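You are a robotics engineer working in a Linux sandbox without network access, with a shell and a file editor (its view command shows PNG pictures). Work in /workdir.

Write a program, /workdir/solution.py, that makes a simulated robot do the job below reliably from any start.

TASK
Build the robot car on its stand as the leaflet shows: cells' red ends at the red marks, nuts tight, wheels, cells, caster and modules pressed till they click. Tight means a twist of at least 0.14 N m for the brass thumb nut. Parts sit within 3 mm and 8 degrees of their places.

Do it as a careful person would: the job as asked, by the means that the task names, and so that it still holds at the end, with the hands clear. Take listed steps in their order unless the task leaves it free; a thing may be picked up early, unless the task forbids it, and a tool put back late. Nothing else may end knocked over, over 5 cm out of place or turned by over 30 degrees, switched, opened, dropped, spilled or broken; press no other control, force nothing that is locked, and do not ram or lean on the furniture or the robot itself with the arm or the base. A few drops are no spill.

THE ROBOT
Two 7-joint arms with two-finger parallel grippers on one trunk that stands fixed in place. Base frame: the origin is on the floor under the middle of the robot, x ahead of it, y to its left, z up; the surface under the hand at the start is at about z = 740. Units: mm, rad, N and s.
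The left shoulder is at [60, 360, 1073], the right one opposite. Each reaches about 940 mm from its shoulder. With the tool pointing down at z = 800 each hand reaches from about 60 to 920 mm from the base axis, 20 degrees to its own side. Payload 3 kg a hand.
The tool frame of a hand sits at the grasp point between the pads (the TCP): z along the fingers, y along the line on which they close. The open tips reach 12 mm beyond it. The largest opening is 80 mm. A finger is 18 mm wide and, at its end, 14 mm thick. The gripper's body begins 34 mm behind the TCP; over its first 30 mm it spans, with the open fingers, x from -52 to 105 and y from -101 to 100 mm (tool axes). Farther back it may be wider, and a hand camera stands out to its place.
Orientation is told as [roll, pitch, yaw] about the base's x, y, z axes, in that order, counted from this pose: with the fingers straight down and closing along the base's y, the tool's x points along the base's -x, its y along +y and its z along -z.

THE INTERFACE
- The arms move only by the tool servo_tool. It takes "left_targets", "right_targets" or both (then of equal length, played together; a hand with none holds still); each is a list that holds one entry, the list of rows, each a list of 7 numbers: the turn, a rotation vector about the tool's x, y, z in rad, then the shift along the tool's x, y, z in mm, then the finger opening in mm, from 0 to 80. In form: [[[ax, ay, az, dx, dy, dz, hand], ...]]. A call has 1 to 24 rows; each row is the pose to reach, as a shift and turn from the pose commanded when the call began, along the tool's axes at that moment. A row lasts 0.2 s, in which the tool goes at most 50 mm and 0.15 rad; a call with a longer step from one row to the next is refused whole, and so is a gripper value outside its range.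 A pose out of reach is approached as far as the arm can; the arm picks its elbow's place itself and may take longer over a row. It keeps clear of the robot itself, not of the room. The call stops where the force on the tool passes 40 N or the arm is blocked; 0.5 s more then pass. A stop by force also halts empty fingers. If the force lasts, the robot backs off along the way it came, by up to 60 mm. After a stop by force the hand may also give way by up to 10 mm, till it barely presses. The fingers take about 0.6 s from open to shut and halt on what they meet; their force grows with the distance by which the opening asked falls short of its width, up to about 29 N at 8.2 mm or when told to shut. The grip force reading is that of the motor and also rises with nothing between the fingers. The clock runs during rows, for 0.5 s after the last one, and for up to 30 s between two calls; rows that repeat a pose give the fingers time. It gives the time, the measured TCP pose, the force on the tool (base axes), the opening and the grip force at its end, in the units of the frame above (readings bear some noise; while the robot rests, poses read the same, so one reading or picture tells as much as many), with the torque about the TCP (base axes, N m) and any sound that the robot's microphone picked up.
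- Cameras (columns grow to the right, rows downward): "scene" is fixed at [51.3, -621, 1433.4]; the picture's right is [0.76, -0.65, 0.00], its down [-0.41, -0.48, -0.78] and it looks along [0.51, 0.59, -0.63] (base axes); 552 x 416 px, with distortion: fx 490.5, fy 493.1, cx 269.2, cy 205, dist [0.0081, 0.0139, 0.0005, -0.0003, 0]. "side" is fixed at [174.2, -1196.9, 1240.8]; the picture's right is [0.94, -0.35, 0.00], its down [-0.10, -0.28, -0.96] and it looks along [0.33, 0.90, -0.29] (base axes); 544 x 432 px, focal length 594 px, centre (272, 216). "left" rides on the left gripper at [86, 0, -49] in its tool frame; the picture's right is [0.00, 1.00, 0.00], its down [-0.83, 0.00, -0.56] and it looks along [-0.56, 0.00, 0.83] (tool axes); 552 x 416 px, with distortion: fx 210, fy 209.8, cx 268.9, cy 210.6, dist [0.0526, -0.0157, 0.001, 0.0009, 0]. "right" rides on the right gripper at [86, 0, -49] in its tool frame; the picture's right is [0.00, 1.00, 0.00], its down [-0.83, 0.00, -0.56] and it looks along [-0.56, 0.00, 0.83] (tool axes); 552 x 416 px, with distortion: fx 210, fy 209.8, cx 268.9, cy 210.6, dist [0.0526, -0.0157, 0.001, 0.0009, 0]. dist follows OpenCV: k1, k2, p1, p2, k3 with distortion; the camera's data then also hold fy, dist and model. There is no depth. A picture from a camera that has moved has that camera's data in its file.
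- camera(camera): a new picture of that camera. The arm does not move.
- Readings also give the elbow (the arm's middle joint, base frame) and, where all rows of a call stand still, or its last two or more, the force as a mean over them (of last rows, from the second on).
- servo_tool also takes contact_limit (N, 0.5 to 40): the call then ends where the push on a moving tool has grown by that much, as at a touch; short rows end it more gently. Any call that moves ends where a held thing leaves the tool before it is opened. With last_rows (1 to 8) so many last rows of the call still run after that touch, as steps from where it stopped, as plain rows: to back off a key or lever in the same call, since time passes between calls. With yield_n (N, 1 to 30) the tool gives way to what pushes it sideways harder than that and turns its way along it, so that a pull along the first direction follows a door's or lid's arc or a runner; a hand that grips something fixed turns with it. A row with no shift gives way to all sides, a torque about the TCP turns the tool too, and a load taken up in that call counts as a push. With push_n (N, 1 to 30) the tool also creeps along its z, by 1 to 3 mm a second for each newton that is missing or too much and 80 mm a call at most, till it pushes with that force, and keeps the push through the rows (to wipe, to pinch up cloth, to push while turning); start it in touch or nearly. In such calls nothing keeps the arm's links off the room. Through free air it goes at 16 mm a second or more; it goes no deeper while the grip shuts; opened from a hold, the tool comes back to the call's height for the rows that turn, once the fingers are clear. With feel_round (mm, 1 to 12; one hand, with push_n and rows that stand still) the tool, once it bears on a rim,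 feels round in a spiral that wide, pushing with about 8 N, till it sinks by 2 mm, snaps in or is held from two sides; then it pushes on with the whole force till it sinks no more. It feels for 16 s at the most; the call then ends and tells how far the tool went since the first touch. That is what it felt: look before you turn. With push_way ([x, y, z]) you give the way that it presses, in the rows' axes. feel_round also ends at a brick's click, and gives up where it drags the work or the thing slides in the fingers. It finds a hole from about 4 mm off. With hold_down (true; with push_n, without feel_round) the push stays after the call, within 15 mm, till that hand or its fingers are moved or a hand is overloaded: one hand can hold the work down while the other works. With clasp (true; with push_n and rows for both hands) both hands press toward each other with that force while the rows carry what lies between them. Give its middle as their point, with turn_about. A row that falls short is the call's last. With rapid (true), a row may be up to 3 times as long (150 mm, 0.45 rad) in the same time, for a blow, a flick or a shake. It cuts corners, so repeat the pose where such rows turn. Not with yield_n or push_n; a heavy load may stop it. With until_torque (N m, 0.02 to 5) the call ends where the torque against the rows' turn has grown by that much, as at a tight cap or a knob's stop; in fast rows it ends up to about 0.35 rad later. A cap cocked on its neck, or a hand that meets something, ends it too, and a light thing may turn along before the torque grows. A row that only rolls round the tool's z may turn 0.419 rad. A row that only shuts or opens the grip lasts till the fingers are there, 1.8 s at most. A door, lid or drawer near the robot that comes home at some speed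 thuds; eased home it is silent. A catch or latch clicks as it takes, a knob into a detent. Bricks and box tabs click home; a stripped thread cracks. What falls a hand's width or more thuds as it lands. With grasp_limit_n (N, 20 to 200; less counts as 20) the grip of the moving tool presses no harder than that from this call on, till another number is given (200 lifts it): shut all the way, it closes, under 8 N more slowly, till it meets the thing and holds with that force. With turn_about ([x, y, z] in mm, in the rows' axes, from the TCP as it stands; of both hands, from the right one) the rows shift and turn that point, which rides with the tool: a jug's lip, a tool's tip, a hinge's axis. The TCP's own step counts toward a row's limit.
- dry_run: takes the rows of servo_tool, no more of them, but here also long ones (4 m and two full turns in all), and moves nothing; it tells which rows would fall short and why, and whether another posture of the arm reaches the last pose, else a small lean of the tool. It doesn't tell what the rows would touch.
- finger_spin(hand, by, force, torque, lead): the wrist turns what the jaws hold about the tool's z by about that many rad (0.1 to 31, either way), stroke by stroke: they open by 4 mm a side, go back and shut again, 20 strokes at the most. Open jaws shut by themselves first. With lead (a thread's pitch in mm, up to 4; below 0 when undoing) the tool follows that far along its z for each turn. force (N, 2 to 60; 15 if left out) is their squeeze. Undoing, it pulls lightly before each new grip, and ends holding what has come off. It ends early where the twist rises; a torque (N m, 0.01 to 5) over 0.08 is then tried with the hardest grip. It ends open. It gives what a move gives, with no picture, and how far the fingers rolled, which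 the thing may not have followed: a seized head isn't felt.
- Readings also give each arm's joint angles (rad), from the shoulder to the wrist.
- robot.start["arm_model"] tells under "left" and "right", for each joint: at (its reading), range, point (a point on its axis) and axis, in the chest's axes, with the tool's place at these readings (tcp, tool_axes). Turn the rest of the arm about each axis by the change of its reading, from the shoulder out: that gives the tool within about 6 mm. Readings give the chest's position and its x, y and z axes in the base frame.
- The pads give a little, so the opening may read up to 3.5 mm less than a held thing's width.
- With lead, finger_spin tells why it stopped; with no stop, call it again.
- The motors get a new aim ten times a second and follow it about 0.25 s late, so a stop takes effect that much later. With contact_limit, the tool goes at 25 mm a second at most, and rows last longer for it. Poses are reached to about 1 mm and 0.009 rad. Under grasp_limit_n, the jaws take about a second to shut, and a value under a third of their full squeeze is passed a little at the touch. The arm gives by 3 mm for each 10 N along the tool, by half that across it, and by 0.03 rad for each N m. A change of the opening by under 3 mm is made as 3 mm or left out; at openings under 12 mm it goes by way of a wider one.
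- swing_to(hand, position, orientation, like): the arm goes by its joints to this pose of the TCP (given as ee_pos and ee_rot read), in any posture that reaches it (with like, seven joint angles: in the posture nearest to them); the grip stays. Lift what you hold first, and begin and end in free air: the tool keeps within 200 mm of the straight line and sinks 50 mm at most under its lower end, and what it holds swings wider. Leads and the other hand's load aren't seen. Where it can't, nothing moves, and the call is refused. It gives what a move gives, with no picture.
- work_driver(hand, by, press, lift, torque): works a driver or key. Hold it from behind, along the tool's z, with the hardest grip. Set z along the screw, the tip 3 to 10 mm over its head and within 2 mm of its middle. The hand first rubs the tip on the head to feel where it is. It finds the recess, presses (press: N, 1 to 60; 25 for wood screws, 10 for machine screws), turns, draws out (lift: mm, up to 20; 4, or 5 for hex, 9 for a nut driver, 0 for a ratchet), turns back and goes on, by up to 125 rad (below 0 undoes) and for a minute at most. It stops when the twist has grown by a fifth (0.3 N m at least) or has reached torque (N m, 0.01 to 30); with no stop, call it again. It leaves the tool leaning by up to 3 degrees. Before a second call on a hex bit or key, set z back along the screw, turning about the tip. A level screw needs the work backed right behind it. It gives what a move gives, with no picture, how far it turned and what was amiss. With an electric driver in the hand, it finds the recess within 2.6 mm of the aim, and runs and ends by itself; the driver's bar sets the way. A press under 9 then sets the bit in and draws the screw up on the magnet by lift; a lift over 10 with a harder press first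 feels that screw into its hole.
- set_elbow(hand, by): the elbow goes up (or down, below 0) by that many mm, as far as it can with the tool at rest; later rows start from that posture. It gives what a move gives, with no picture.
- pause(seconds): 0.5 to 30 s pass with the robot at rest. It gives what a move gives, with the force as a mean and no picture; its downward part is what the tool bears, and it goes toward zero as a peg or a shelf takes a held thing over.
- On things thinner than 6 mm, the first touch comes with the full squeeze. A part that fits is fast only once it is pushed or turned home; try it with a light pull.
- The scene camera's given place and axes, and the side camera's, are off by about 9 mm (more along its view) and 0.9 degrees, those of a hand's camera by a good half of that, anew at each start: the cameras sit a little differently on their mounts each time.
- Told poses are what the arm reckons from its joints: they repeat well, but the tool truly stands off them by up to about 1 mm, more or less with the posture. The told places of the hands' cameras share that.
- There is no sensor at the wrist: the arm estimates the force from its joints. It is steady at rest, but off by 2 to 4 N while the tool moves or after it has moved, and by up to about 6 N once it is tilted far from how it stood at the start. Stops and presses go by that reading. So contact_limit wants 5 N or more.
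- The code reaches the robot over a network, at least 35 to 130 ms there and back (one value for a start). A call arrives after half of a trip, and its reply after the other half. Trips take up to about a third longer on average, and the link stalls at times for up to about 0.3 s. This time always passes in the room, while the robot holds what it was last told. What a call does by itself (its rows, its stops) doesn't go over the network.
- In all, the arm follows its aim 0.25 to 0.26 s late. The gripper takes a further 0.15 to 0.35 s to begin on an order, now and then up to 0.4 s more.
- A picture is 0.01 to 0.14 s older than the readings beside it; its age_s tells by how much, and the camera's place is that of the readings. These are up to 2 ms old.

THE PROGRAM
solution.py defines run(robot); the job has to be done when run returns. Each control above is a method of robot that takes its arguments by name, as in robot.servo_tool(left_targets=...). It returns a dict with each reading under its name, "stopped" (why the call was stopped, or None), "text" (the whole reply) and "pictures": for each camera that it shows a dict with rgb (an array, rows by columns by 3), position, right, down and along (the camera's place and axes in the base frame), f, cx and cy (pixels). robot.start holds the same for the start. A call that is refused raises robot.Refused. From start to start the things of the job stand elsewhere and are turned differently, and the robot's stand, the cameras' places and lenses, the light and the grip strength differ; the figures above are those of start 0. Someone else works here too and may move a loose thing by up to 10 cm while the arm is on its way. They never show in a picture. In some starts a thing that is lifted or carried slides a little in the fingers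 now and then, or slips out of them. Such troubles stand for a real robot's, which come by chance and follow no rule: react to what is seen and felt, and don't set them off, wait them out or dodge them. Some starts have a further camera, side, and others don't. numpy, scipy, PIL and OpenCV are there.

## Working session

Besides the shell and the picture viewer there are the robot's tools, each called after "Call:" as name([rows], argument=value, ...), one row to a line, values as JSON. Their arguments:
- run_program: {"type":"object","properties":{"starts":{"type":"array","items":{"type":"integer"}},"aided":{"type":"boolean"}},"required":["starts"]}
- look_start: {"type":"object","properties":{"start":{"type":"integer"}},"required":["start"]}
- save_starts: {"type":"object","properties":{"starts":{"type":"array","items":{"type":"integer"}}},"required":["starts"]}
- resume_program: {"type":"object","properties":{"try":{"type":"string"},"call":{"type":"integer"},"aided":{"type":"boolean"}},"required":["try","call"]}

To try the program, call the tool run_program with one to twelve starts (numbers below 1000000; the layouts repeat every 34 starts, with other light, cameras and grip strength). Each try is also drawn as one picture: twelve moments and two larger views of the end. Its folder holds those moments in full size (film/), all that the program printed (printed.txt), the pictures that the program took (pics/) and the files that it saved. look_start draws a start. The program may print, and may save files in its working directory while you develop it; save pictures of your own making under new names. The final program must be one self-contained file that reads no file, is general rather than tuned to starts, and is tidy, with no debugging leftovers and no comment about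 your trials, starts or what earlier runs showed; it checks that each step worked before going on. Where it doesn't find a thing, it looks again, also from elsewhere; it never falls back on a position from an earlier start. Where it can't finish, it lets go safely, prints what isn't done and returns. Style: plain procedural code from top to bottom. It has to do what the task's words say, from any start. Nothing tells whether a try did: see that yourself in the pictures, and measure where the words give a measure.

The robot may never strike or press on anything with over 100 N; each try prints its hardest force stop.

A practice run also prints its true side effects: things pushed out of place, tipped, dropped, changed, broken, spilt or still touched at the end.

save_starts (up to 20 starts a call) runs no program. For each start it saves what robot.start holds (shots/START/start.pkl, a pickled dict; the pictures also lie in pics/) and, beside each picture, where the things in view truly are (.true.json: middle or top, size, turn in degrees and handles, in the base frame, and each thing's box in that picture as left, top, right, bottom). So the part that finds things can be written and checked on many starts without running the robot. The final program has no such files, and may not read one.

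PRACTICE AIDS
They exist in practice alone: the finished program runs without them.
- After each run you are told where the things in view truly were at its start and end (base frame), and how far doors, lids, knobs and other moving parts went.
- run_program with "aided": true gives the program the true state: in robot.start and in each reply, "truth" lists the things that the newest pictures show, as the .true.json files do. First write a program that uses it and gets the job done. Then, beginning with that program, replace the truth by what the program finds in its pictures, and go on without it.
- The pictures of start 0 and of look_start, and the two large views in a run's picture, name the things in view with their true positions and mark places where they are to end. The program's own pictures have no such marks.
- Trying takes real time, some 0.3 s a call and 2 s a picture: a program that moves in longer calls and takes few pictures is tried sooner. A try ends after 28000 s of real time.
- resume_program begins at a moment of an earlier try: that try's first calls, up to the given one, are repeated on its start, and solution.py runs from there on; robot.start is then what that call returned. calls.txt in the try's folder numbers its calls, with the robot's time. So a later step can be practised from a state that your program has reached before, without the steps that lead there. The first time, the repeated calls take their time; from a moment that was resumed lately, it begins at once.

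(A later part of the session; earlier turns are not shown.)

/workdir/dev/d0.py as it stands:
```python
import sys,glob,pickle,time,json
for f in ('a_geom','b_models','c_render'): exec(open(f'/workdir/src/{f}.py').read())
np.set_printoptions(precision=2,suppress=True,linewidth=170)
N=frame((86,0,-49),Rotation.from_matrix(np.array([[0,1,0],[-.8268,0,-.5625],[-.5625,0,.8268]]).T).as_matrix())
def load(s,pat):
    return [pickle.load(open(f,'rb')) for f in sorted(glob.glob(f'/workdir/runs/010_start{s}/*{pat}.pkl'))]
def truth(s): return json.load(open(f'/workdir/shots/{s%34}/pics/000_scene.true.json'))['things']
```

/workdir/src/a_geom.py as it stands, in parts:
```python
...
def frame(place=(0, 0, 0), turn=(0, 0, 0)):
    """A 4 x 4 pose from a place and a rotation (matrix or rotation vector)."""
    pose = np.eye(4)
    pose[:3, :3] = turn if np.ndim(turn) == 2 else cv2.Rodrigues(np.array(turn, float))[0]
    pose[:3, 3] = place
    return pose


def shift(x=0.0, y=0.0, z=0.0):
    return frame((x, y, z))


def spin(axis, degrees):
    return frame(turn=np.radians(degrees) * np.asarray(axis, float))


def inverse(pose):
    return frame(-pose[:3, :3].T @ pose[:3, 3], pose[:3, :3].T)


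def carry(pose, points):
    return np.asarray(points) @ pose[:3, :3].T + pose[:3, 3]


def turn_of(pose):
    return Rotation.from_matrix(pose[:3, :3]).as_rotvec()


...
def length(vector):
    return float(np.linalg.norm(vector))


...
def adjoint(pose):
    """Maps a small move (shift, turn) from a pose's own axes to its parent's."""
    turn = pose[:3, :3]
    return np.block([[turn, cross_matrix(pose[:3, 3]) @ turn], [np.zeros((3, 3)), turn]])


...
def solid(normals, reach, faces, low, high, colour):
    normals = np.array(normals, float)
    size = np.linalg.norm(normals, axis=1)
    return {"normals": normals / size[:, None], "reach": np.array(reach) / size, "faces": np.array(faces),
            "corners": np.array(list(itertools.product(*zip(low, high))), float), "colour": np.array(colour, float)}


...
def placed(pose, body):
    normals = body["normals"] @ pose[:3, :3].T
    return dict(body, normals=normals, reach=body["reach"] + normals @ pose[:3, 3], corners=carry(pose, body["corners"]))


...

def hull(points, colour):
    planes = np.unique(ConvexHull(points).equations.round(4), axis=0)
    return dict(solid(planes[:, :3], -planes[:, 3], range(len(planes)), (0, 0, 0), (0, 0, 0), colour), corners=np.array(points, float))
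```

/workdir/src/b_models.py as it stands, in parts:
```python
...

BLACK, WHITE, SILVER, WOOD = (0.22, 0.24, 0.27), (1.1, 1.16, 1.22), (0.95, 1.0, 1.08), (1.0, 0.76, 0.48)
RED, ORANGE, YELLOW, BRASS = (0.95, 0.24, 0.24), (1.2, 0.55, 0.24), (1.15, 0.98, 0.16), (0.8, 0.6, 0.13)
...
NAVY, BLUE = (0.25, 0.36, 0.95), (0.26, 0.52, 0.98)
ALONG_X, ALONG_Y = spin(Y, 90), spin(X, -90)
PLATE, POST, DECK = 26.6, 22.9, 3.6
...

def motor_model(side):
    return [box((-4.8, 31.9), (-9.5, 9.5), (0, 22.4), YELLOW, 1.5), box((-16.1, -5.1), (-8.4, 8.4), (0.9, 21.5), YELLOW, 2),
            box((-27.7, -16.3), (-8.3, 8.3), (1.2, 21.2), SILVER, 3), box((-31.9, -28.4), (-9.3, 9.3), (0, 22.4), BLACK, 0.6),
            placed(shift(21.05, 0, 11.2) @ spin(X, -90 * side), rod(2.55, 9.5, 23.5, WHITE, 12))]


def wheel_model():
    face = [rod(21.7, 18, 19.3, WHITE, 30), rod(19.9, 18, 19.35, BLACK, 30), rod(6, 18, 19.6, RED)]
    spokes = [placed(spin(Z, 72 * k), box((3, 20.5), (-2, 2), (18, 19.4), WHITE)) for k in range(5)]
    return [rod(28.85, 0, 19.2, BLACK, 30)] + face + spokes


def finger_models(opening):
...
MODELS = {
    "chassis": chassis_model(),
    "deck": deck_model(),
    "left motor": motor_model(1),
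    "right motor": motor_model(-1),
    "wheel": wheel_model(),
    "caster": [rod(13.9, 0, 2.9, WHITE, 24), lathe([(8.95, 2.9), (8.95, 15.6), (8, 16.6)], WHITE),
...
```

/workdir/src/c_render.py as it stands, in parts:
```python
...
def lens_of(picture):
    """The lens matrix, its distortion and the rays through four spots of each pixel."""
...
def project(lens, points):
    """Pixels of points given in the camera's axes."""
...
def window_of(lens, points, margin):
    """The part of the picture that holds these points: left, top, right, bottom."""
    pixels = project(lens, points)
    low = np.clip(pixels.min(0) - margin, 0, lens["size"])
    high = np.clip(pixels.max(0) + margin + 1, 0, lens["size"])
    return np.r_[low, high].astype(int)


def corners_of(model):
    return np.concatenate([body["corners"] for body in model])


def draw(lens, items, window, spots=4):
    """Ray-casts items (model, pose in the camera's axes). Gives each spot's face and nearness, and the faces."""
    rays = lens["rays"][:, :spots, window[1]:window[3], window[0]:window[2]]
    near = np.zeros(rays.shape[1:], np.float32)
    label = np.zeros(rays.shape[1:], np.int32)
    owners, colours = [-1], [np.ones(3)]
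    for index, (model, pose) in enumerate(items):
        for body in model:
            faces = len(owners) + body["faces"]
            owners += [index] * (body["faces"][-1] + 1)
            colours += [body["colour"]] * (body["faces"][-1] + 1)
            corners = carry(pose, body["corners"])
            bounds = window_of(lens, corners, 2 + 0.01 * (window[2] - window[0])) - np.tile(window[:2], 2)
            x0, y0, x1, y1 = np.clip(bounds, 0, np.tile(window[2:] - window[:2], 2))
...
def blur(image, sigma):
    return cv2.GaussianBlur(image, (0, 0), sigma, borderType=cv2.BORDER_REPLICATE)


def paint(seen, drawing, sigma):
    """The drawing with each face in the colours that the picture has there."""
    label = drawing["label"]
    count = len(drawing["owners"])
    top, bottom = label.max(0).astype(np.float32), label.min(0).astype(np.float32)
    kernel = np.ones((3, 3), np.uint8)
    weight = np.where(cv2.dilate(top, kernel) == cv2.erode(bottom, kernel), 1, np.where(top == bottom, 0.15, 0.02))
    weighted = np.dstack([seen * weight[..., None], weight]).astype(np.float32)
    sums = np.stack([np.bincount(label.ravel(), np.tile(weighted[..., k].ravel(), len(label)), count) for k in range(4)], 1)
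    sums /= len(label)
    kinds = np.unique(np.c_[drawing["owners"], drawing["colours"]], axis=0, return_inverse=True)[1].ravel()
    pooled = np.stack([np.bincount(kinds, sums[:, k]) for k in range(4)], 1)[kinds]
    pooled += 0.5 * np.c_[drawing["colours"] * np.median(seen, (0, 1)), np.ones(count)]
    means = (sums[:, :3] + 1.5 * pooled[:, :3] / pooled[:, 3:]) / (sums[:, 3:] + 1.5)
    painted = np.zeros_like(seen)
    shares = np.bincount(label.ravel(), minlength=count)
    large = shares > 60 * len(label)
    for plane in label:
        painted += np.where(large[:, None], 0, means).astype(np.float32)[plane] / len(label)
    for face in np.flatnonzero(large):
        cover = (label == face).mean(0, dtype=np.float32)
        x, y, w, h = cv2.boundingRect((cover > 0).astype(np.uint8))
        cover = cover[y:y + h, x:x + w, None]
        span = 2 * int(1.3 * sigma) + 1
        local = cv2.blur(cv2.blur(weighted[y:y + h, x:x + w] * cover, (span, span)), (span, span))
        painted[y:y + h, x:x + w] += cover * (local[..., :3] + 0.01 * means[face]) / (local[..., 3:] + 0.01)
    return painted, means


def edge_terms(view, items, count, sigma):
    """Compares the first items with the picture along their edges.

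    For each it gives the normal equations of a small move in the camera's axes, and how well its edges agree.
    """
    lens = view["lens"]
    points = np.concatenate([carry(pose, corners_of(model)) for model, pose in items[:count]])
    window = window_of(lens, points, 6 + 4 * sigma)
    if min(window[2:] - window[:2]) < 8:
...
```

View /workdir/v/a.png

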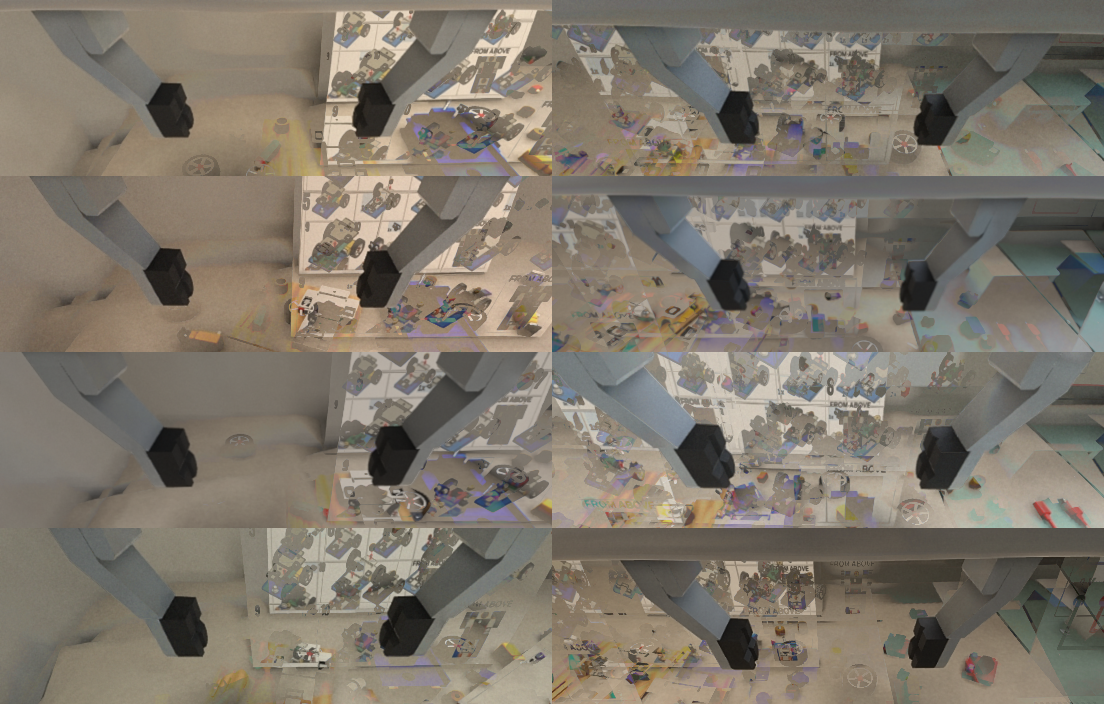

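```bash
cd /workdir; export OMP_NUM_THREADS=1 OPENBLAS_NUM_THREADS=1
python - <<'E'
s=open('src/c_render.py').read()
i=s.index('def edge_terms')
s=s[:i]+'''def slopes_of(image):
    return [cv2.Sobel(image, -1, dx, 1 - dx, scale=0.125) for dx in (1, 0)]


def edge_terms(view, items, sigma):
    """Compares the first item with the picture along its edges; the other items may hide it.

    Gives the normal equations of a small move in the camera's axes, and the sums of agreeing and of all edges.
    """
    lens = view["lens"]
    window = window_of(lens, carry(items[0][1], corners_of(items[0][0])), 6 + 4 * sigma)
    if min(window[2:] - window[:2]) < 8:
        return np.zeros((6, 6)), np.zeros(6), 0.0, 0.0
    seen = crop(view["rgb"], window)
    drawing = draw(lens, items, window, 4 if sigma < 1.5 else 1)
    painted = blur(paint(seen, drawing, 3 + 2 * sigma), 0.75)
    seen_band, model_band = (blur(image, sigma) - blur(image, 2 * sigma + 1) for image in (seen, painted))
    slopes, seen_slopes = slopes_of(model_band), slopes_of(seen_band)
    model_power, seen_power, common = (blur((a[0] * b[0] + a[1] * b[1]) @ np.ones(3, np.float32), 1.5 + sigma)
                                       for a, b in ((slopes, slopes), (seen_slopes, seen_slopes), (slopes, seen_slopes)))
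    floor = (1.6 / sigma) ** 2
    agreement = common / np.sqrt((model_power + 0.1 * floor) * (seen_power + 0.1 * floor))
    weight = np.clip(0.4 + 0.6 * agreement, 0.15, 1) ** 2 / (0.5 * (model_power + seen_power) + floor)

    kernel = np.ones((2 * int(1.5 + sigma) + 1,) * 2, np.uint8)
    faces, near = drawing["label"][0], drawing["near"][0]
    own = cv2.dilate(np.where(drawing["owners"][faces] == 0, near, 0), kernel)
    edges = cv2.morphologyEx(faces.astype(np.float32), cv2.MORPH_GRADIENT, kernel) > 0
    at = np.nonzero(edges & crop(view["open"], window) & (own > 0) & (own >= cv2.dilate(near, kernel)))
    x, y, w = drawing["rays"][0, 0][at], drawing["rays"][1, 0][at], own[at]
    flow_x = lens["matrix"][0, 0] * np.stack([w, 0 * w, -x * w, -x * y, 1 + x * x, -y], 1)
    flow_y = lens["matrix"][1, 1] * np.stack([0 * w, w, -y * w, -1 - y * y, x * y, x], 1)
    rows = -(slopes[0][at][:, :, None] * flow_x[:, None] + slopes[1][at][:, :, None] * flow_y[:, None])
    scaled = (rows * weight[at][:, None, None]).reshape(-1, 6)
    shown = model_power[at] / (model_power[at] + floor)
    return (scaled.T @ rows.reshape(-1, 6), scaled.T @ (seen_band - model_band)[at].ravel(),
            float((shown * agreement[at]).sum()), float(shown.sum()))


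def items_in(view, model, pose, others):
    to_camera = inverse(view["camera"])
    return [(m, to_camera @ p) for m, p in [(model, pose), *others]] + view["hand"]


def fit(model, pose, views, slack, sigmas, others=(), axes=np.eye(3), prior=None):
    """Moves a model till its edges lie on the pictures'. Gives its pose and how well they agree (0 to 1).

    slack tells how far it is likely to be off the prior pose: along the axes in mm, then about them in degrees.
    """
    prior = pose if prior is None else prior
    middle = middle_of(model)
    firmness = 1 / np.r_[slack[:3], np.radians(slack[3:])] ** 2
    for sigma in sigmas:
        pivot = frame(carry(pose, middle), axes)
        off = np.r_[(pivot[:3, 3] - carry(prior, middle)) @ axes, turn_of(pose @ inverse(prior)) @ axes]
        matrix, vector, agreeing, shown = np.diag(firmness), -firmness * off, 0.0, 0.0
        for view in views:
            terms = edge_terms(view, items_in(view, model, pose, others), sigma)
            change = adjoint(inverse(view["camera"]) @ pivot)
            matrix += 0.1 * change.T @ terms[0] @ change
            vector += 0.13 * change.T @ terms[1]
            agreeing, shown = agreeing + terms[2], shown + terms[3]
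        step = np.linalg.solve(matrix, vector)
        pose = pivot @ frame(step[:3], step[3:]) @ inverse(pivot) @ pose
    return pose, agreeing / (shown + 10)
'''
s=s.replace('''    return painted, means
''','''    return painted
''')
s=s.replace('''def corners_of(model):
    return np.concatenate([body["corners"] for body in model])
''','''def crop(image, window):
    return image[window[1]:window[3], window[0]:window[2]]


def corners_of(model):
    return np.concatenate([body["corners"] for body in model])


def middle_of(model):
    corners = corners_of(model)
    return (corners.min(0) + corners.max(0)) / 2
''')
open('src/c_render.py','w').write(s)
E
cat > src/d_find.py <<'E'


# ---------------------------------------------------------------- the hand cameras

DESIGN_MOUNT = frame((86, 0, -49), np.array([[0, -0.8268, -0.5625], [1, 0, 0], [0, -0.5625, 0.8268]]))


def view_of(picture, tool, mount, opening):
    """A picture with its camera's pose and the fingers that stand in it."""
    lens = lens_of(picture)
    rgb = picture["rgb"].astype(np.float32)
    free = np.ones(rgb.shape[:2], bool)
    free[int(project(lens, carry(inverse(mount), (18, 0, -37)))[0, 1]):] = False
    return {"lens": lens, "rgb": rgb, "camera": tool @ mount, "open": free, "hand": [(finger_models(opening), inverse(mount))]}


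def pad_spots(dark):
    """The middles of the two largest dark patches, left one first."""
    dark = cv2.morphologyEx(dark.astype(np.uint8), cv2.MORPH_OPEN, np.ones((7, 7), np.uint8))
    _, _, stats, middles = cv2.connectedComponentsWithStats(dark)
    return np.array(sorted(middles[1 + np.argsort(-stats[1:, 4])[:2]].tolist()))


def mount_from(pictures, opening):
    """Where the camera truly sits on the hand, from the open fingers in several pictures."""
    lens, fingers = lens_of(pictures[0]), finger_models(opening)
    window = np.array([90, 235, 450, 375])
    grey = crop(np.max([picture["rgb"].mean(2) for picture in pictures], 0), window)
    seen = pad_spots(grey < (2 * np.percentile(grey, 1.5) + np.median(grey)) / 3)
    pose = inverse(DESIGN_MOUNT)
    for _ in range(3 if len(seen) == 2 else 0):
        drawing = draw(lens, [(fingers, pose)], window, 1)
        drawn = pad_spots(drawing["colours"][drawing["label"][0], 0] < 0.5)
        scale = length(drawn[1] - drawn[0]) / length(seen[1] - seen[0])
        spots = [(spots.mean(0) + window[:2] - lens["matrix"][:2, 2]) / lens["matrix"][0, 0] for spots in (seen, drawn)]
        pose = frame(pose[2, 3] * np.r_[spots[0] * scale - spots[1], scale - 1]) @ pose
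    views = [dict(view_of(picture, pose, inverse(pose), opening), hand=[]) for picture in pictures]
    pose, agreement = fit(fingers, pose, views, (6, 6, 6, 0.5, 0.5, 0.5), (2.5, 2, 1.6, 1.3, 1, 1))
    return inverse(pose), agreement
E
cd dev; sed -i "s/('a_geom','b_models','c_render')/('a_geom','b_models','c_render','d_find')/" d0.py; cat > t8.py <<'E'
from d0 import *
M={}
for s in range(12):
  for h in('left','right'):
    t=time.time();P=[p for p in load(s,'survey') if p['hand']==h][:3];m,a=mount_from(P,P[0]['gap']);t=time.time()-t
    P=[p for p in load(s,'chassis') if p['hand']==h];m2,a2=mount_from(P,P[0]['gap']);d=inverse(N)@m;e=m2@inverse(m)
    M[s,h]=m
    print(s,h,d[:3,3],np.degrees(turn_of(d)),round(a,2),round(a2,2),'diff at tcp+30',carry(e,(0,0,30))-(0,0,30),np.degrees(turn_of(e)),round(t,1))
pickle.dump(M,open('mounts.pkl','wb'))
E
python t8.py
```

```text
0 left [-4.64 -1.58 -4.65] [-0.94  0.04  0.25] 0.78 0.76 diff at tcp+30 [ 0.09  0.02 -0.01] [0.08 0.09 0.12] 0.8
0 right [ 2.16  2.2  -7.91] [-0.25 -0.66 -0.31] 0.75 0.75 diff at tcp+30 [-0.03 -0.03  0.05] [0.03 0.   0.06] 0.6
1 left [3.12 0.47 0.17] [-0.43 -0.01  0.42] 0.76 0.78 diff at tcp+30 [-0.    0.02 -0.  ] [ 0.01 -0.02  0.  ] 0.7
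1 right [-1.73  1.16 -0.64] [-0.35  0.57 -0.2 ] 0.74 0.75 diff at tcp+30 [0.09 0.03 0.01] [0.14 0.08 0.26] 0.6
2 left [ 2.96 -3.37  6.28] [-0.7  -0.22 -0.02] 0.83 0.78 diff at tcp+30 [0.09 0.   0.03] [0.03 0.15 0.02] 0.6
2 right [ 1.95 -2.37 -0.18] [-0.17  0.19 -0.4 ] 0.75 0.76 diff at tcp+30 [-0.   -0.    0.07] [0.07 0.02 0.13] 0.6
3 left [-4.47 -2.3  -2.78] [-0.03  0.19 -0.5 ] 0.8 0.76 diff at tcp+30 [ 0.01  0.03 -0.02] [ 0.14 -0.03  0.26] 0.6
3 right [ -5.11  -3.45 -12.36] [ 0.01 -0.04 -0.11] 0.77 0.76 diff at tcp+30 [-0.13 -0.03  0.02] [ 0.19 -0.22  0.28] 0.6
4 left [-5.85 -2.76 -6.44] [0.27 0.13 0.21] 0.79 0.74 diff at tcp+30 [-0.05  0.03 -0.02] [ 0.1  -0.02  0.14] 0.6
4 right [-5.16  2.76 -6.02] [-0.48  0.47 -0.01] 0.76 0.73 diff at tcp+30 [ 0.01 -0.03 -0.04] [ 0.15 -0.06  0.19] 0.7
5 left [  0.29  -0.81 -12.01] [-0.22  0.46 -0.77] 0.78 0.78 diff at tcp+30 [0.07 0.01 0.06] [0.07 0.14 0.1 ] 0.6
5 right [-0.75 -6.03 -1.65] [ 0.12  0.22 -0.09] 0.76 0.78 diff at tcp+30 [-0.01  0.    0.06] [-0.06  0.03 -0.07] 0.6
6 left [-1.08  1.17  1.65] [0.1  0.63 0.21] 0.79 0.79 diff at tcp+30 [0.05 0.01 0.02] [0.05 0.06 0.08] 0.6
6 right [-3.64  3.99  7.07] [ 0.16 -0.25 -0.18] 0.75 0.76 diff at tcp+30 [-0.03  0.04  0.05] [ 0.09 -0.04  0.23] 0.7
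7 left [-0.75  2.95  2.3 ] [-0.46  0.56 -0.3 ] 0.78 0.76 diff at tcp+30 [ 0.07  0.01 -0.03] [0.03 0.06 0.05] 0.7
7 right [-3.89 -5.79  5.35] [-0.12  0.57  0.34] 0.79 0.78 diff at tcp+30 [ 0.03  0.05 -0.01] [ 0.06 -0.02  0.19] 0.6
8 left [ -4.15   2.46 -10.15] [ 0.11 -0.07 -0.3 ] 0.78 0.77 diff at tcp+30 [ 0.08 -0.02 -0.04] [0.04 0.05 0.04] 0.7
8 right [0.59 6.36 4.23] [ 0.16 -0.1   0.76] 0.78 0.75 diff at tcp+30 [-0.1  -0.02  0.04] [-0.04 -0.12 -0.06] 0.8
9 left [ 4.17 -1.11  2.07] [ 0.15  0.4  -0.06] 0.79 0.75 diff at tcp+30 [0.02 0.01 0.  ] [0.02 0.03 0.02] 0.7
9 right [ -0.95   0.47 -12.27] [0.5  0.29 0.39] 0.75 0.77 diff at tcp+30 [-0.01 -0.    0.06] [0.19 0.02 0.31] 0.6
10 left [ 1.3  -0.16  7.19] [-0.2   0.21 -0.17] 0.81 0.78 diff at tcp+30 [ 0.06 -0.02  0.02] [ 0.    0.09 -0.03] 0.7
10 right [ 2.51  4.28 -7.45] [ 0.29  0.23 -0.48] 0.75 0.73 diff at tcp+30 [-0.03  0.01  0.02] [ 0.12 -0.01  0.24] 0.6
11 left [-3.69  2.53 -7.8 ] [-0.52 -0.25  0.17] 0.79 0.78 diff at tcp+30 [ 0.03  0.01 -0.01] [0.05 0.05 0.03] 0.6
11 right [-1.81 -3.49  2.98] [0.13 0.6  0.07] 0.77 0.78 diff at tcp+30 [-0.07  0.04 -0.01] [ 0.14 -0.12  0.31] 0.6
```

```bash
cd /workdir; export OMP_NUM_THREADS=1 OPENBLAS_NUM_THREADS=1
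cd dev; cat >> d0.py <<'E'
from scipy.spatial.transform import Rotation as Rot
MOUNTS=pickle.load(open('/workdir/dev/mounts.pkl','rb'))
def V(s,pat): return [dict(view_of(p,frame(*p['tool']),MOUNTS[s,p['hand']],p['gap']),p=p) for p in load(s,pat)]
def tile(ims,out,W=1900):
    rows=[];cur=[]
    for i in ims:
        if cur and sum(c.shape[1] for c in cur)+i.shape[1]>W: rows.append(cur);cur=[]
        cur.append(i)
    rows.append(cur);R=[]
    W=max(sum(c.shape[1] for c in r) for r in rows)
    for r in rows:
        h=max(c.shape[0] for c in r);a=np.zeros((h,W,3),np.uint8);x=0
        for c in r: a[:c.shape[0],x:x+c.shape[1]]=c;x+=c.shape[1]
        R.append(a)
    cv2.imwrite('/workdir/v/'+out+'.png',np.vstack(R))
def overlay(v,things,z=4,margin=10,win=None,text=None,lines=True):
    lens=v['lens'];items=items_in(v,*things[0],things[1:])
    if win is None: win=window_of(lens,carry(items[0][1],corners_of(items[0][0])),margin)
    img=v['rgb'][win[1]:win[3],win[0]:win[2]]
    if not img.size: return np.zeros((10,10,3),np.uint8)
    img=(255*(np.clip(cv2.resize(img,None,fx=z,fy=z,interpolation=cv2.INTER_CUBIC),0,255)/255)**0.7).astype(np.uint8)
    ys,xs=np.mgrid[:img.shape[0],:img.shape[1]]
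    uv=np.stack([(xs+0.5+0.5)/z-0.5+win[0],(ys+0.5+0.5)/z-0.5+win[1]],-1)
    fl=cv2.undistortPoints(uv.reshape(-1,1,2),lens['matrix'],lens['dist']).reshape(1,*xs.shape,2)
    M=lens['matrix'].copy();M[:2,2]=(M[:2,2]-win[:2]+0.5)*z-0.5;M[0,0]*=z;M[1,1]*=z
    L=dict(matrix=M,dist=lens['dist'],rays=np.stack([fl[...,0],fl[...,1],np.ones(fl.shape[:3])]).astype(np.float32),size=np.array(xs.shape[::-1]))
    lab=draw(L,items,np.r_[0,0,L['size']],1)['label'][0]
    e=np.zeros(lab.shape,bool);e[1:]|=lab[1:]!=lab[:-1];e[:,1:]|=lab[:,1:]!=lab[:,:-1]
    if lines: img[e]=(img[e]*0.35+np.array([0,255,60])*0.65).astype(np.uint8)
    img=img[::-1,::-1,::-1].copy()
    if text: cv2.putText(img,text,(2,11),0,.38,(0,0,0),3);cv2.putText(img,text,(2,11),0,.38,(0,255,255),1)
    return img
E
cat > t9.py <<'E'
from d0 import *
import collections
H=collections.defaultdict(list)
for s in range(12):
  for v in V(s,'survey'):
    rgb=v['rgb'];q=rgb[20:260:4,::4].reshape(-1,3);ok=(q[:,0]>q[:,2])&(q[:,0]>q[:,1]*.95);tab=np.median(q[ok],0)
    hsv=cv2.cvtColor(rgb/tab,cv2.COLOR_RGB2HSV)
    for t in truth(s):
        c=carry(inverse(v['camera']),t['centre'])
        if c[2]<50 or length(c)>330: continue
        u=project(v['lens'],c)[0].astype(int)
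        if not(20<u[0]<530 and 20<u[1]<250): continue
        r=int(210/c[2]*min(t['size'])*.35)+1;p=hsv[u[1]-r:u[1]+r+1,u[0]-r:u[0]+r+1].reshape(-1,3)
        if t['name'] in('radio module','car controller','steering servo','headlamp','gear motor','lithium cell','brass thumb nut'): p=p[p[:,1]>=np.median(p[:,1])]
        H[t['name']].append(np.median(p,0))
    H['table'].append(tab)
    p=hsv[20:260:4,::4].reshape(-1,3)[ok];H['tabsat'].append(np.r_[np.percentile(p[:,1],[50,80]),np.percentile(p[:,2],2)])
for k,a in H.items(): print(k,len(a),*[np.percentile(np.array(a)[:,i],[2,15,50,85,98]) for i in range(3)])
E
python t9.py
```

```text
headlamp 19 [15.36 16.7  19.46 20.9  21.49] [0.5  0.51 0.68 0.73 0.77] [1.07 1.24 1.32 1.43 1.47]
table 96 [126.   139.25 157.   177.   194.7 ] [117.   124.5  144.   165.75 183.4 ] [ 98.8 108.  126.  144.  168.1]
tabsat 96 [0.02 0.02 0.04 0.06 0.08] [0.03 0.05 0.08 0.13 0.16] [0.21 0.29 0.41 0.53 0.59]
car buzzer 7 [216.12 216.28 218.69 224.72 225.01] [0.11 0.14 0.16 0.19 0.21] [0.23 0.26 0.4  0.45 0.51]
car controller 13 [145.6  148.14 151.92 175.13 209.26] [0.14 0.25 0.49 0.57 0.58] [0.26 0.44 0.48 0.59 1.11]
gear motor 32 [46.47 47.29 48.36 49.8  56.  ] [0.47 0.63 0.71 0.78 0.82] [0.61 0.74 1.08 1.37 1.41]
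car wheel 13 [225.88 235.91 288.3  339.53 349.52] [0.16 0.18 0.21 0.31 0.37] [0.49 0.57 0.66 0.99 1.16]
brass thumb nut 7 [41.12 41.44 47.04 49.07 64.01] [0.45 0.63 0.73 0.75 0.76] [0.53 0.62 0.94 1.08 1.67]
lithium cell 45 [177.01 178.7  181.35 183.43 186.88] [0.56 0.62 0.66 0.71 0.73] [0.53 0.6  0.91 1.05 1.15]
upper deck 20 [202.6  212.49 214.74 217.63 218.39] [0.1  0.12 0.14 0.16 0.17] [0.67 0.89 1.58 1.86 2.  ]
ball caster 21 [213.07 214.6  216.53 219.55 222.66] [0.09 0.11 0.14 0.15 0.17] [0.64 0.81 1.16 1.38 1.61]
steering servo 14 [227.4  227.83 228.15 228.79 229.73] [0.37 0.64 0.73 0.78 0.81] [0.75 1.07 1.19 1.3  1.5 ]
radio module 3 [216.18 216.55 217.53 221.47 222.93] [0.1  0.1  0.11 0.18 0.21] [0.54 0.64 0.92 1.28 1.41]
```

```bash
cd /workdir; export OMP_NUM_THREADS=1 OPENBLAS_NUM_THREADS=1
python - <<'E'
s=open('src/b_models.py').read()
i=s.index('BLACK, WHITE, SILVER');j=s.index('ALONG_X, ALONG_Y')
s=s[:i]+'''BLACK, WHITE, SILVER, WOOD = (0.22, 0.24, 0.27), (1.1, 1.18, 1.28), (0.95, 1.02, 1.1), (1.0, 0.78, 0.52)
RED, ORANGE, YELLOW, BRASS = (0.95, 0.27, 0.29), (1.3, 0.68, 0.39), (1.15, 0.98, 0.3), (0.9, 0.73, 0.24)
GREEN, TEAL, PURPLE = (0.22, 0.48, 0.35), (0.27, 0.85, 0.86), (0.58, 0.4, 0.85)
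NAVY, BLUE = (0.3, 0.47, 1.15), (0.28, 0.54, 0.98)
'''+s[j:]
open('src/b_models.py','w').write(s)
s=open('src/a_geom.py').read()
s=s.replace('"colour": np.array(colour, float)}','"colour": colour}').replace('\n\n\n\ndef hull','\n\n\ndef hull')
s+='''

def skin(model, spacing):
    """Points all over the surface of a model."""
    points = []
    for body in model:
        low, high = body["corners"].min(0), body["corners"].max(0)
        grid = np.stack(np.meshgrid(*[np.linspace(a, b, 2 + int((b - a) / spacing)) for a, b in zip(low, high)]), -1).reshape(-1, 3)
        middle = (low + high) / 2
        rays = grid[((grid == low) | (grid == high)).any(1)] - middle
        points.append(middle + rays / (rays @ body["normals"].T / (body["reach"] - body["normals"] @ middle)).max(1)[:, None])
    return np.concatenate(points)
'''
open('src/a_geom.py','w').write(s)
s=open('src/c_render.py').read()
s=s.replace('owners, colours = [-1], [np.ones(3)]','owners, colours = [-1], [(1, 1, 1)]')
open('src/c_render.py','w').write(s)
E
cd dev; cat > t10.py <<'E'
from d0 import *
ims=[]
for s,k in ((1,6),(4,6),(5,6),(8,6),(0,7),(4,7),(6,7),(2,7)):
    v=V(s,'survey')[k];t=[t for t in truth(s) if t['name']=='upper deck'][0];T=shift(*t['centre'][:2],746)@spin(Z,t['yaw']+90)
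    xs=np.arange(120,-120,-.5);ys=np.arange(200,-80,-.5);Xg,Yg=np.meshgrid(xs,ys,indexing='ij');P=np.stack([Xg,Yg,0*Xg],-1).reshape(-1,3)
    uv=project(v['lens'],carry(inverse(v['camera'])@T,P)).reshape(*Xg.shape,2).astype(np.float32)
    img=cv2.remap(v['p']['rgb'],uv[...,0],uv[...,1],cv2.INTER_CUBIC)[:,:,::-1].copy()
    for x in range(-100,101,50): cv2.putText(img,str(x),(0,(120-x)*2+4),0,.35,(0,255,255));img[(120-x)*2,::6]=(0,255,0)
    for y in range(-50,200,50): cv2.putText(img,str(y),((200-y)*2-8,10),0,.35,(0,255,255));img[::6,(200-y)*2]=(0,255,0)
    ims.append(img)
tile(ims[:6],'a',1700)
E
python t10.py
```

```text
(no output)
```

View /workdir/v/a.png

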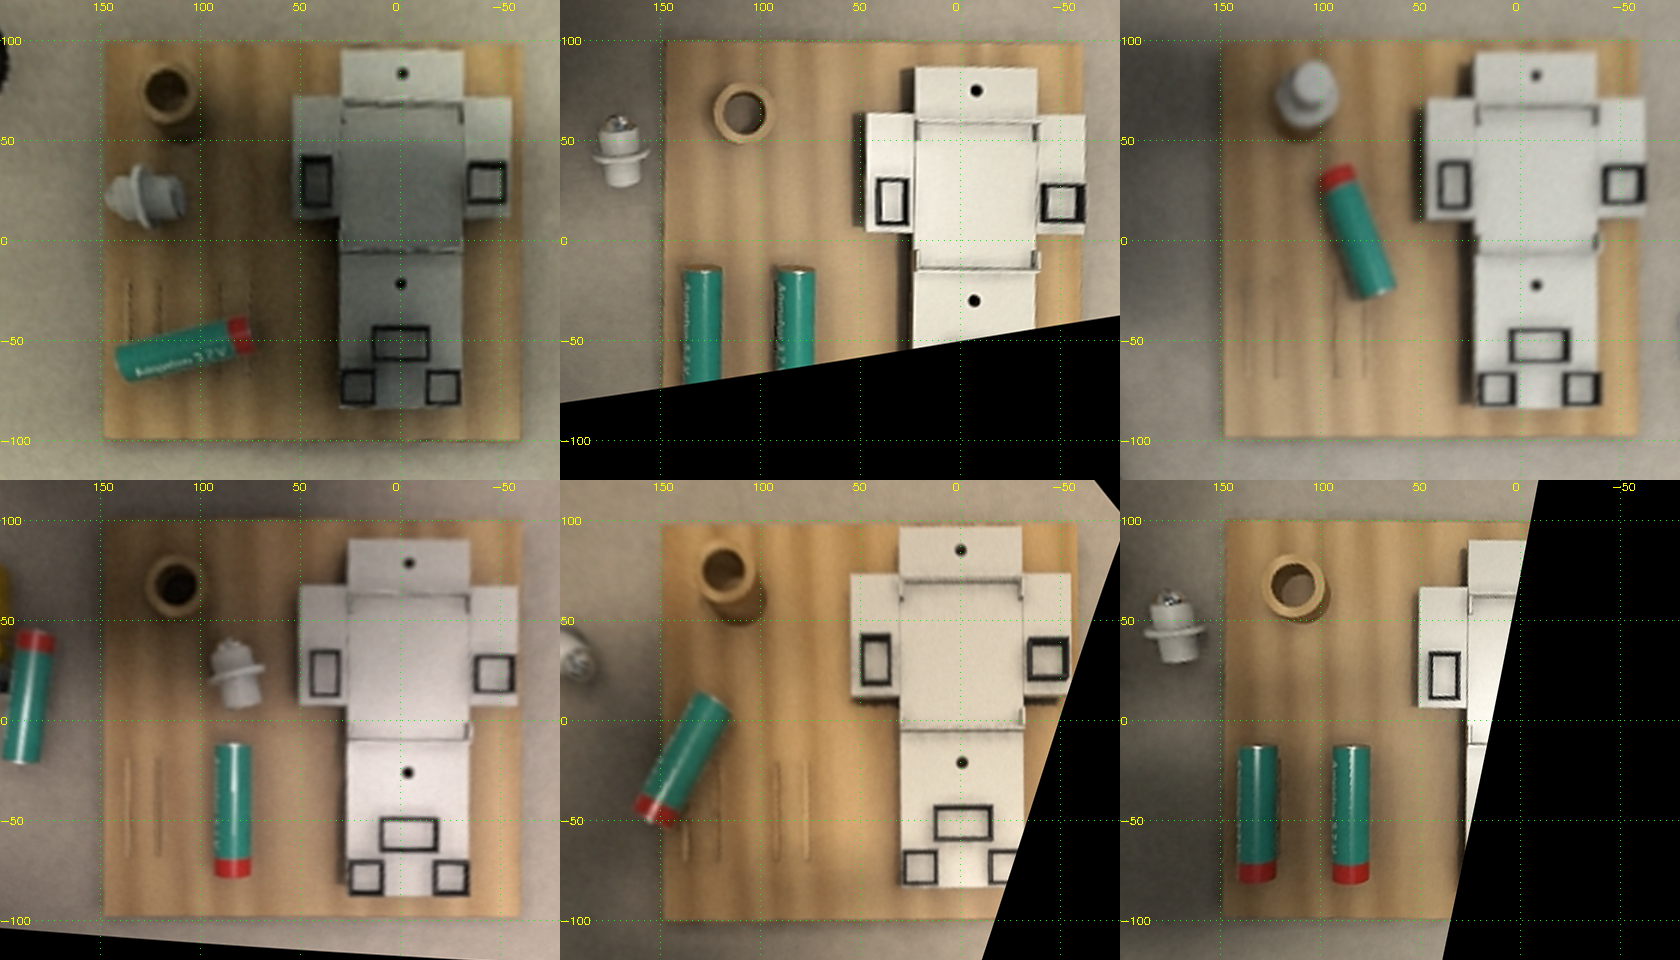

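```bash
cd /workdir; export OMP_NUM_THREADS=1 OPENBLAS_NUM_THREADS=1
python - <<'E'
s=open('src/b_models.py').read()
i=s.index('def motor_model');j=s.index('def wheel_model')
s=s[:i]+'''def board_model():
    """The wooden board with the caster's cup, in the axes of the deck that lies on it."""
    cup = [rod(14.8, -12, 8, WOOD), rod(10, 0, 8.03, BLACK)]
    return [box((-123, 75), (-60, 149), (-18, -12), WOOD)] + [placed(shift(36, 112), body) for body in cup]


'''+s[j:]
s=s.replace('''    "left motor": motor_model(1),
    "right motor": motor_model(-1),
''','''    "board": board_model(),
    "motor": [box((-4.8, 31.9), (-9.5, 9.5), (-11.2, 11.2), YELLOW, 1.5), box((-16.1, -5.1), (-8.4, 8.4), (-10.3, 10.3), YELLOW, 2),
              box((-27.7, -16.3), (-8.3, 8.3), (-10, 10), SILVER, 3), box((-31.9, -28.4), (-9.3, 9.3), (-11.2, 11.2), BLACK, 0.6),
              placed(shift(21.05) @ ALONG_Y, rod(2.55, 9.5, 23.5, WHITE, 12))],
''')
s+='''SKINS = {kind: skin(model, 3) for kind, model in MODELS.items()}

# The colour that gives a kind away, and the ways it can rest (the usual ones first), each with the turn after which it looks the same.
LEVEL = np.eye(4)
KINDS = {
    "chassis": (BLUE, [(LEVEL, 360)]),
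    "deck": (WHITE, [(LEVEL, 360)]),
    "motor": (YELLOW, [(LEVEL, 360), (spin(X, 180), 360), (spin(X, 90), 360), (spin(Y, -15) @ spin(X, -90), 360)]),
    "controller": (GREEN, [(LEVEL, 360)]),
    "driver": (RED, [(LEVEL, 360)]),
    "wheel": (BLACK, [(LEVEL, 72), (spin(X, 180), 1), (spin(X, 90), 360)]),
    "cell": (TEAL, [(LEVEL, 360)]),
    "sonar": (BLUE, [(spin(Y, -90), 360), (spin(Y, 91.4), 360), (LEVEL, 360)]),
    "servo": (NAVY, [(spin(Y, 84.7), 360), (LEVEL, 180), (spin(X, 76), 360), (spin(X, 180), 180)]),
    "lamp": (ORANGE, [(spin(X, 90), 360), (spin(X, -90), 360), (spin(Y, 90), 360), (spin(Y, -70), 360), (LEVEL, 360)]),
    "radio": (PURPLE, [(spin(X, 96.7), 360), (LEVEL, 180)]),
    "nut": (BRASS, [(LEVEL, 1), (spin(X, 180), 1), (spin(X, 90), 360)]),
    "buzzer": (BLACK, [(spin(X, 90), 360), (LEVEL, 90)]),
    "caster": (WHITE, [(spin(X, 112), 360), (spin(X, 71), 360), (LEVEL, 1), (spin(X, 180), 1)]),
}
'''
open('src/b_models.py','w').write(s)
E
cat >> src/d_find.py <<'E'


# ---------------------------------------------------------------- finding things in a picture

def ramp(values, start, end):
    return np.clip((values - start) / (end - start), 0, 1)


def likeness(view, colour):
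    """How much each pixel looks like a colour, from 0 to 1."""
    if "hsv" not in view:
        rgb = view["rgb"] + 1
        small = cv2.resize(rgb, None, fx=0.125, fy=0.125, interpolation=cv2.INTER_AREA)
        table = np.median(small[(small[..., 0] >= small[..., 2]) | (small[..., 0] == small[..., 0].max())], 0)
        tint = small / table / (small / table).mean(2, keepdims=True)
        plain = (np.abs(tint - 1).max(2, keepdims=True) < 0.09).astype(np.float32)
        local = (blur(small * plain, 4) + 0.01 * table) / (blur(plain, 4)[..., None] + 0.01)
        view["hsv"] = cv2.cvtColor(rgb / cv2.resize(local, rgb.shape[1::-1]), cv2.COLOR_RGB2HSV).transpose(2, 0, 1)
    if colour not in view:
        hue, saturation, value = view["hsv"]
        own = cv2.cvtColor(np.float32([[colour]]), cv2.COLOR_RGB2HSV)[0, 0, 0]
        apart = np.abs((hue - own + 180) % 360 - 180)
        if colour == BLACK:
            view[colour] = ramp(value, 0.7, 0.45) * ramp(saturation, 0.55, 0.35)
        elif colour in (WHITE, SILVER):
            view[colour] = ramp(apart, 60, 30) * ramp(saturation, 0.03, 0.08) * ramp(saturation, 0.35, 0.22) * ramp(value, 0.45, 0.7)
        else:
            width = 6 if 10 < own < 60 else 11
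            view[colour] = ramp(apart, 2 * width, width * 0.7) * ramp(saturation, 0.18, 0.42) * ramp(value, 0.15, 0.3)
    return view[colour]


def grain_of(image, floor):
    """The direction of the edges in an image, as doubled angles that fade where an edge is faint."""
    across, down = slopes_of(blur(image, 1.0))
    xx, yy, xy = ((a * b) @ np.ones(image.shape[2], np.float32) for a, b in ((across, across), (down, down), (across, down)))
    return np.dstack([xx - yy, 2 * xy]) / (xx + yy + floor ** 2)[..., None]


def on_plane(view, pixel, height):
    """Where the ray through a pixel meets a level plane."""
    flat = cv2.undistortPoints(np.float32([[pixel]]), view["lens"]["matrix"], view["lens"]["dist"])[0, 0]
    ray = view["camera"][:3, :3] @ np.r_[flat, 1]
    return view["camera"][:3, 3] + ray * (height - view["camera"][2, 3]) / min(ray[2], -0.01)


def clear_of(view, things):
    """The pixels that neither the hand nor these things (model, pose) cover."""
    items = view["hand"] + [(model, inverse(view["camera"]) @ pose) for model, pose in things]
    taken = draw(view["lens"], items, np.r_[0, 0, view["lens"]["size"]], 1)["label"][0] > 0
    return view["open"] & (cv2.dilate(taken.astype(np.uint8), np.ones((5, 5), np.uint8)) == 0)


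def match(view, free, kind, pose, reach):
    """Slides a model's outline and colours over the free pixels. Gives the best score and the pose there."""
    lens, model = view["lens"], MODELS[kind]
    in_camera = inverse(view["camera"]) @ pose
    window = window_of(lens, carry(in_camera, corners_of(model)), 4)
    if min(window[2:] - window[:2]) < 10:
        return 0.0, pose
    if "grain" not in view:
        view["grain"] = blur(grain_of(np.log(view["rgb"] + 25), 0.03), 0.7)
    drawing = draw(lens, [(model, in_camera)], window, 1)
    label = drawing["label"][0]
    body = (label > 0).astype(np.float32)
    shades = drawing["colours"] * np.random.default_rng(0).uniform(0.85, 1.15, (len(drawing["colours"]), 1))
    grain = grain_of(np.dstack([np.log(shades[label]), body]).astype(np.float32), 0.15)
    ring = cv2.dilate(body, np.ones((9, 9), np.uint8)) - cv2.dilate(body, np.ones((3, 3), np.uint8))
    wide = np.clip(window + [-reach, -reach, reach, reach], 0, np.tile(lens["size"], 2))
    mask = crop(free, wide).astype(np.float32)
    scores = cv2.matchTemplate(crop(view["grain"], wide) * mask[..., None], grain, cv2.TM_CCORR) / (np.linalg.norm(grain, axis=2).sum() + 10)
    for colour in {part["colour"] for part in model}:
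        area = (drawing["colours"] == np.float32(colour)).all(1)[label].astype(np.float32)
        weights = area * (0.35 / (body.sum() + 10) + 0.06 / (area.sum() + 20))
        if colour == KINDS[kind][0]:
            weights -= 0.35 * ring / (ring.sum() + 10)
        scores += cv2.matchTemplate(crop(likeness(view, colour), wide) * mask, weights, cv2.TM_CCORR)
    _, score, _, spot = cv2.minMaxLoc(scores)
    middle = carry(pose, middle_of(model))
    pixel = project(lens, carry(in_camera, middle_of(model)))[0] + spot + wide[:2] - window[:2]
    return score, frame(on_plane(view, pixel, middle[2]) - middle) @ pose


def resting(kind, rest, place, yaw, floor):
    """The pose of a part that rests on a floor with its middle over a place."""
    pose = spin(Z, yaw) @ rest
    middle = carry(pose, middle_of(MODELS[kind]))
    return shift(place[0] - middle[0], place[1] - middle[1], floor - carry(pose, SKINS[kind])[:, 2].min()) @ pose


def spots_of(view, free, kind, allowed):
    """Places on the table where a kind's own colour shows, the strongest first."""
    size = np.sqrt(np.prod(np.sort(np.ptp(SKINS[kind], axis=0))[1:]))
    sigma = 0.25 * size * view["lens"]["matrix"][0, 0] / (view["camera"][2, 3] - TABLE)
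    strength = blur(likeness(view, KINDS[kind][0]) * free, sigma)
    peaks = np.argwhere((strength == cv2.dilate(strength, np.ones((2 * int(sigma) + 3,) * 2, np.uint8))) & (strength > 0.06))
    spots = [(strength[row, column], on_plane(view, (column, row), TABLE + 0.1 * size + 8)) for row, column in peaks]
    return [place for _, place in sorted(spots, key=lambda spot: -spot[0]) if allowed(place)]


def guesses_at(view, free, kind, place, floor):
    """The ways in which a part may lie near a place, by their scores."""
    radius = np.linalg.norm(SKINS[kind] - middle_of(MODELS[kind]), axis=1).max()
    reach = int(0.5 * radius * view["lens"]["matrix"][0, 0] / length(view["camera"][:3, 3] - place)) + 4
    guesses = []
    for rest, period in KINDS[kind][1]:
        for yaw in np.linspace(0, period, int(np.ceil(period / min(20, 400 / radius))), endpoint=False):
            guesses.append(match(view, free, kind, resting(kind, rest, place, yaw, floor), reach))
    return sorted(guesses, key=lambda guess: -guess[0])
E
cd dev; cat > t11.py <<'E'
from d0 import *
ims=[]
for s,k in ((1,3),(5,2),(8,3),(4,6),(0,6),(11,3)):
    v=V(s,'survey')[k];o=np.zeros(v['rgb'].shape,np.float32)
    for c,show in ((BLACK,(.4,.4,.4)),(WHITE,(1,1,1)),(RED,(1,0,0)),(ORANGE,(1,.4,0)),(WOOD,(.4,.25,.1)),(BRASS,(.8,.8,0)),(GREEN,(0,.8,0)),(TEAL,(0,1,1)),(PURPLE,(1,0,1)),(NAVY,(0,0,1)),(BLUE,(0,.4,.8))):
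        o=np.maximum(o,likeness(v,c)[...,None]*show)
    ims+=[(o[::-1,::-1,::-1]*255).astype(np.uint8)]
tile(ims,'a',1700)
E
python t11.py
```

```text
(no output)
```

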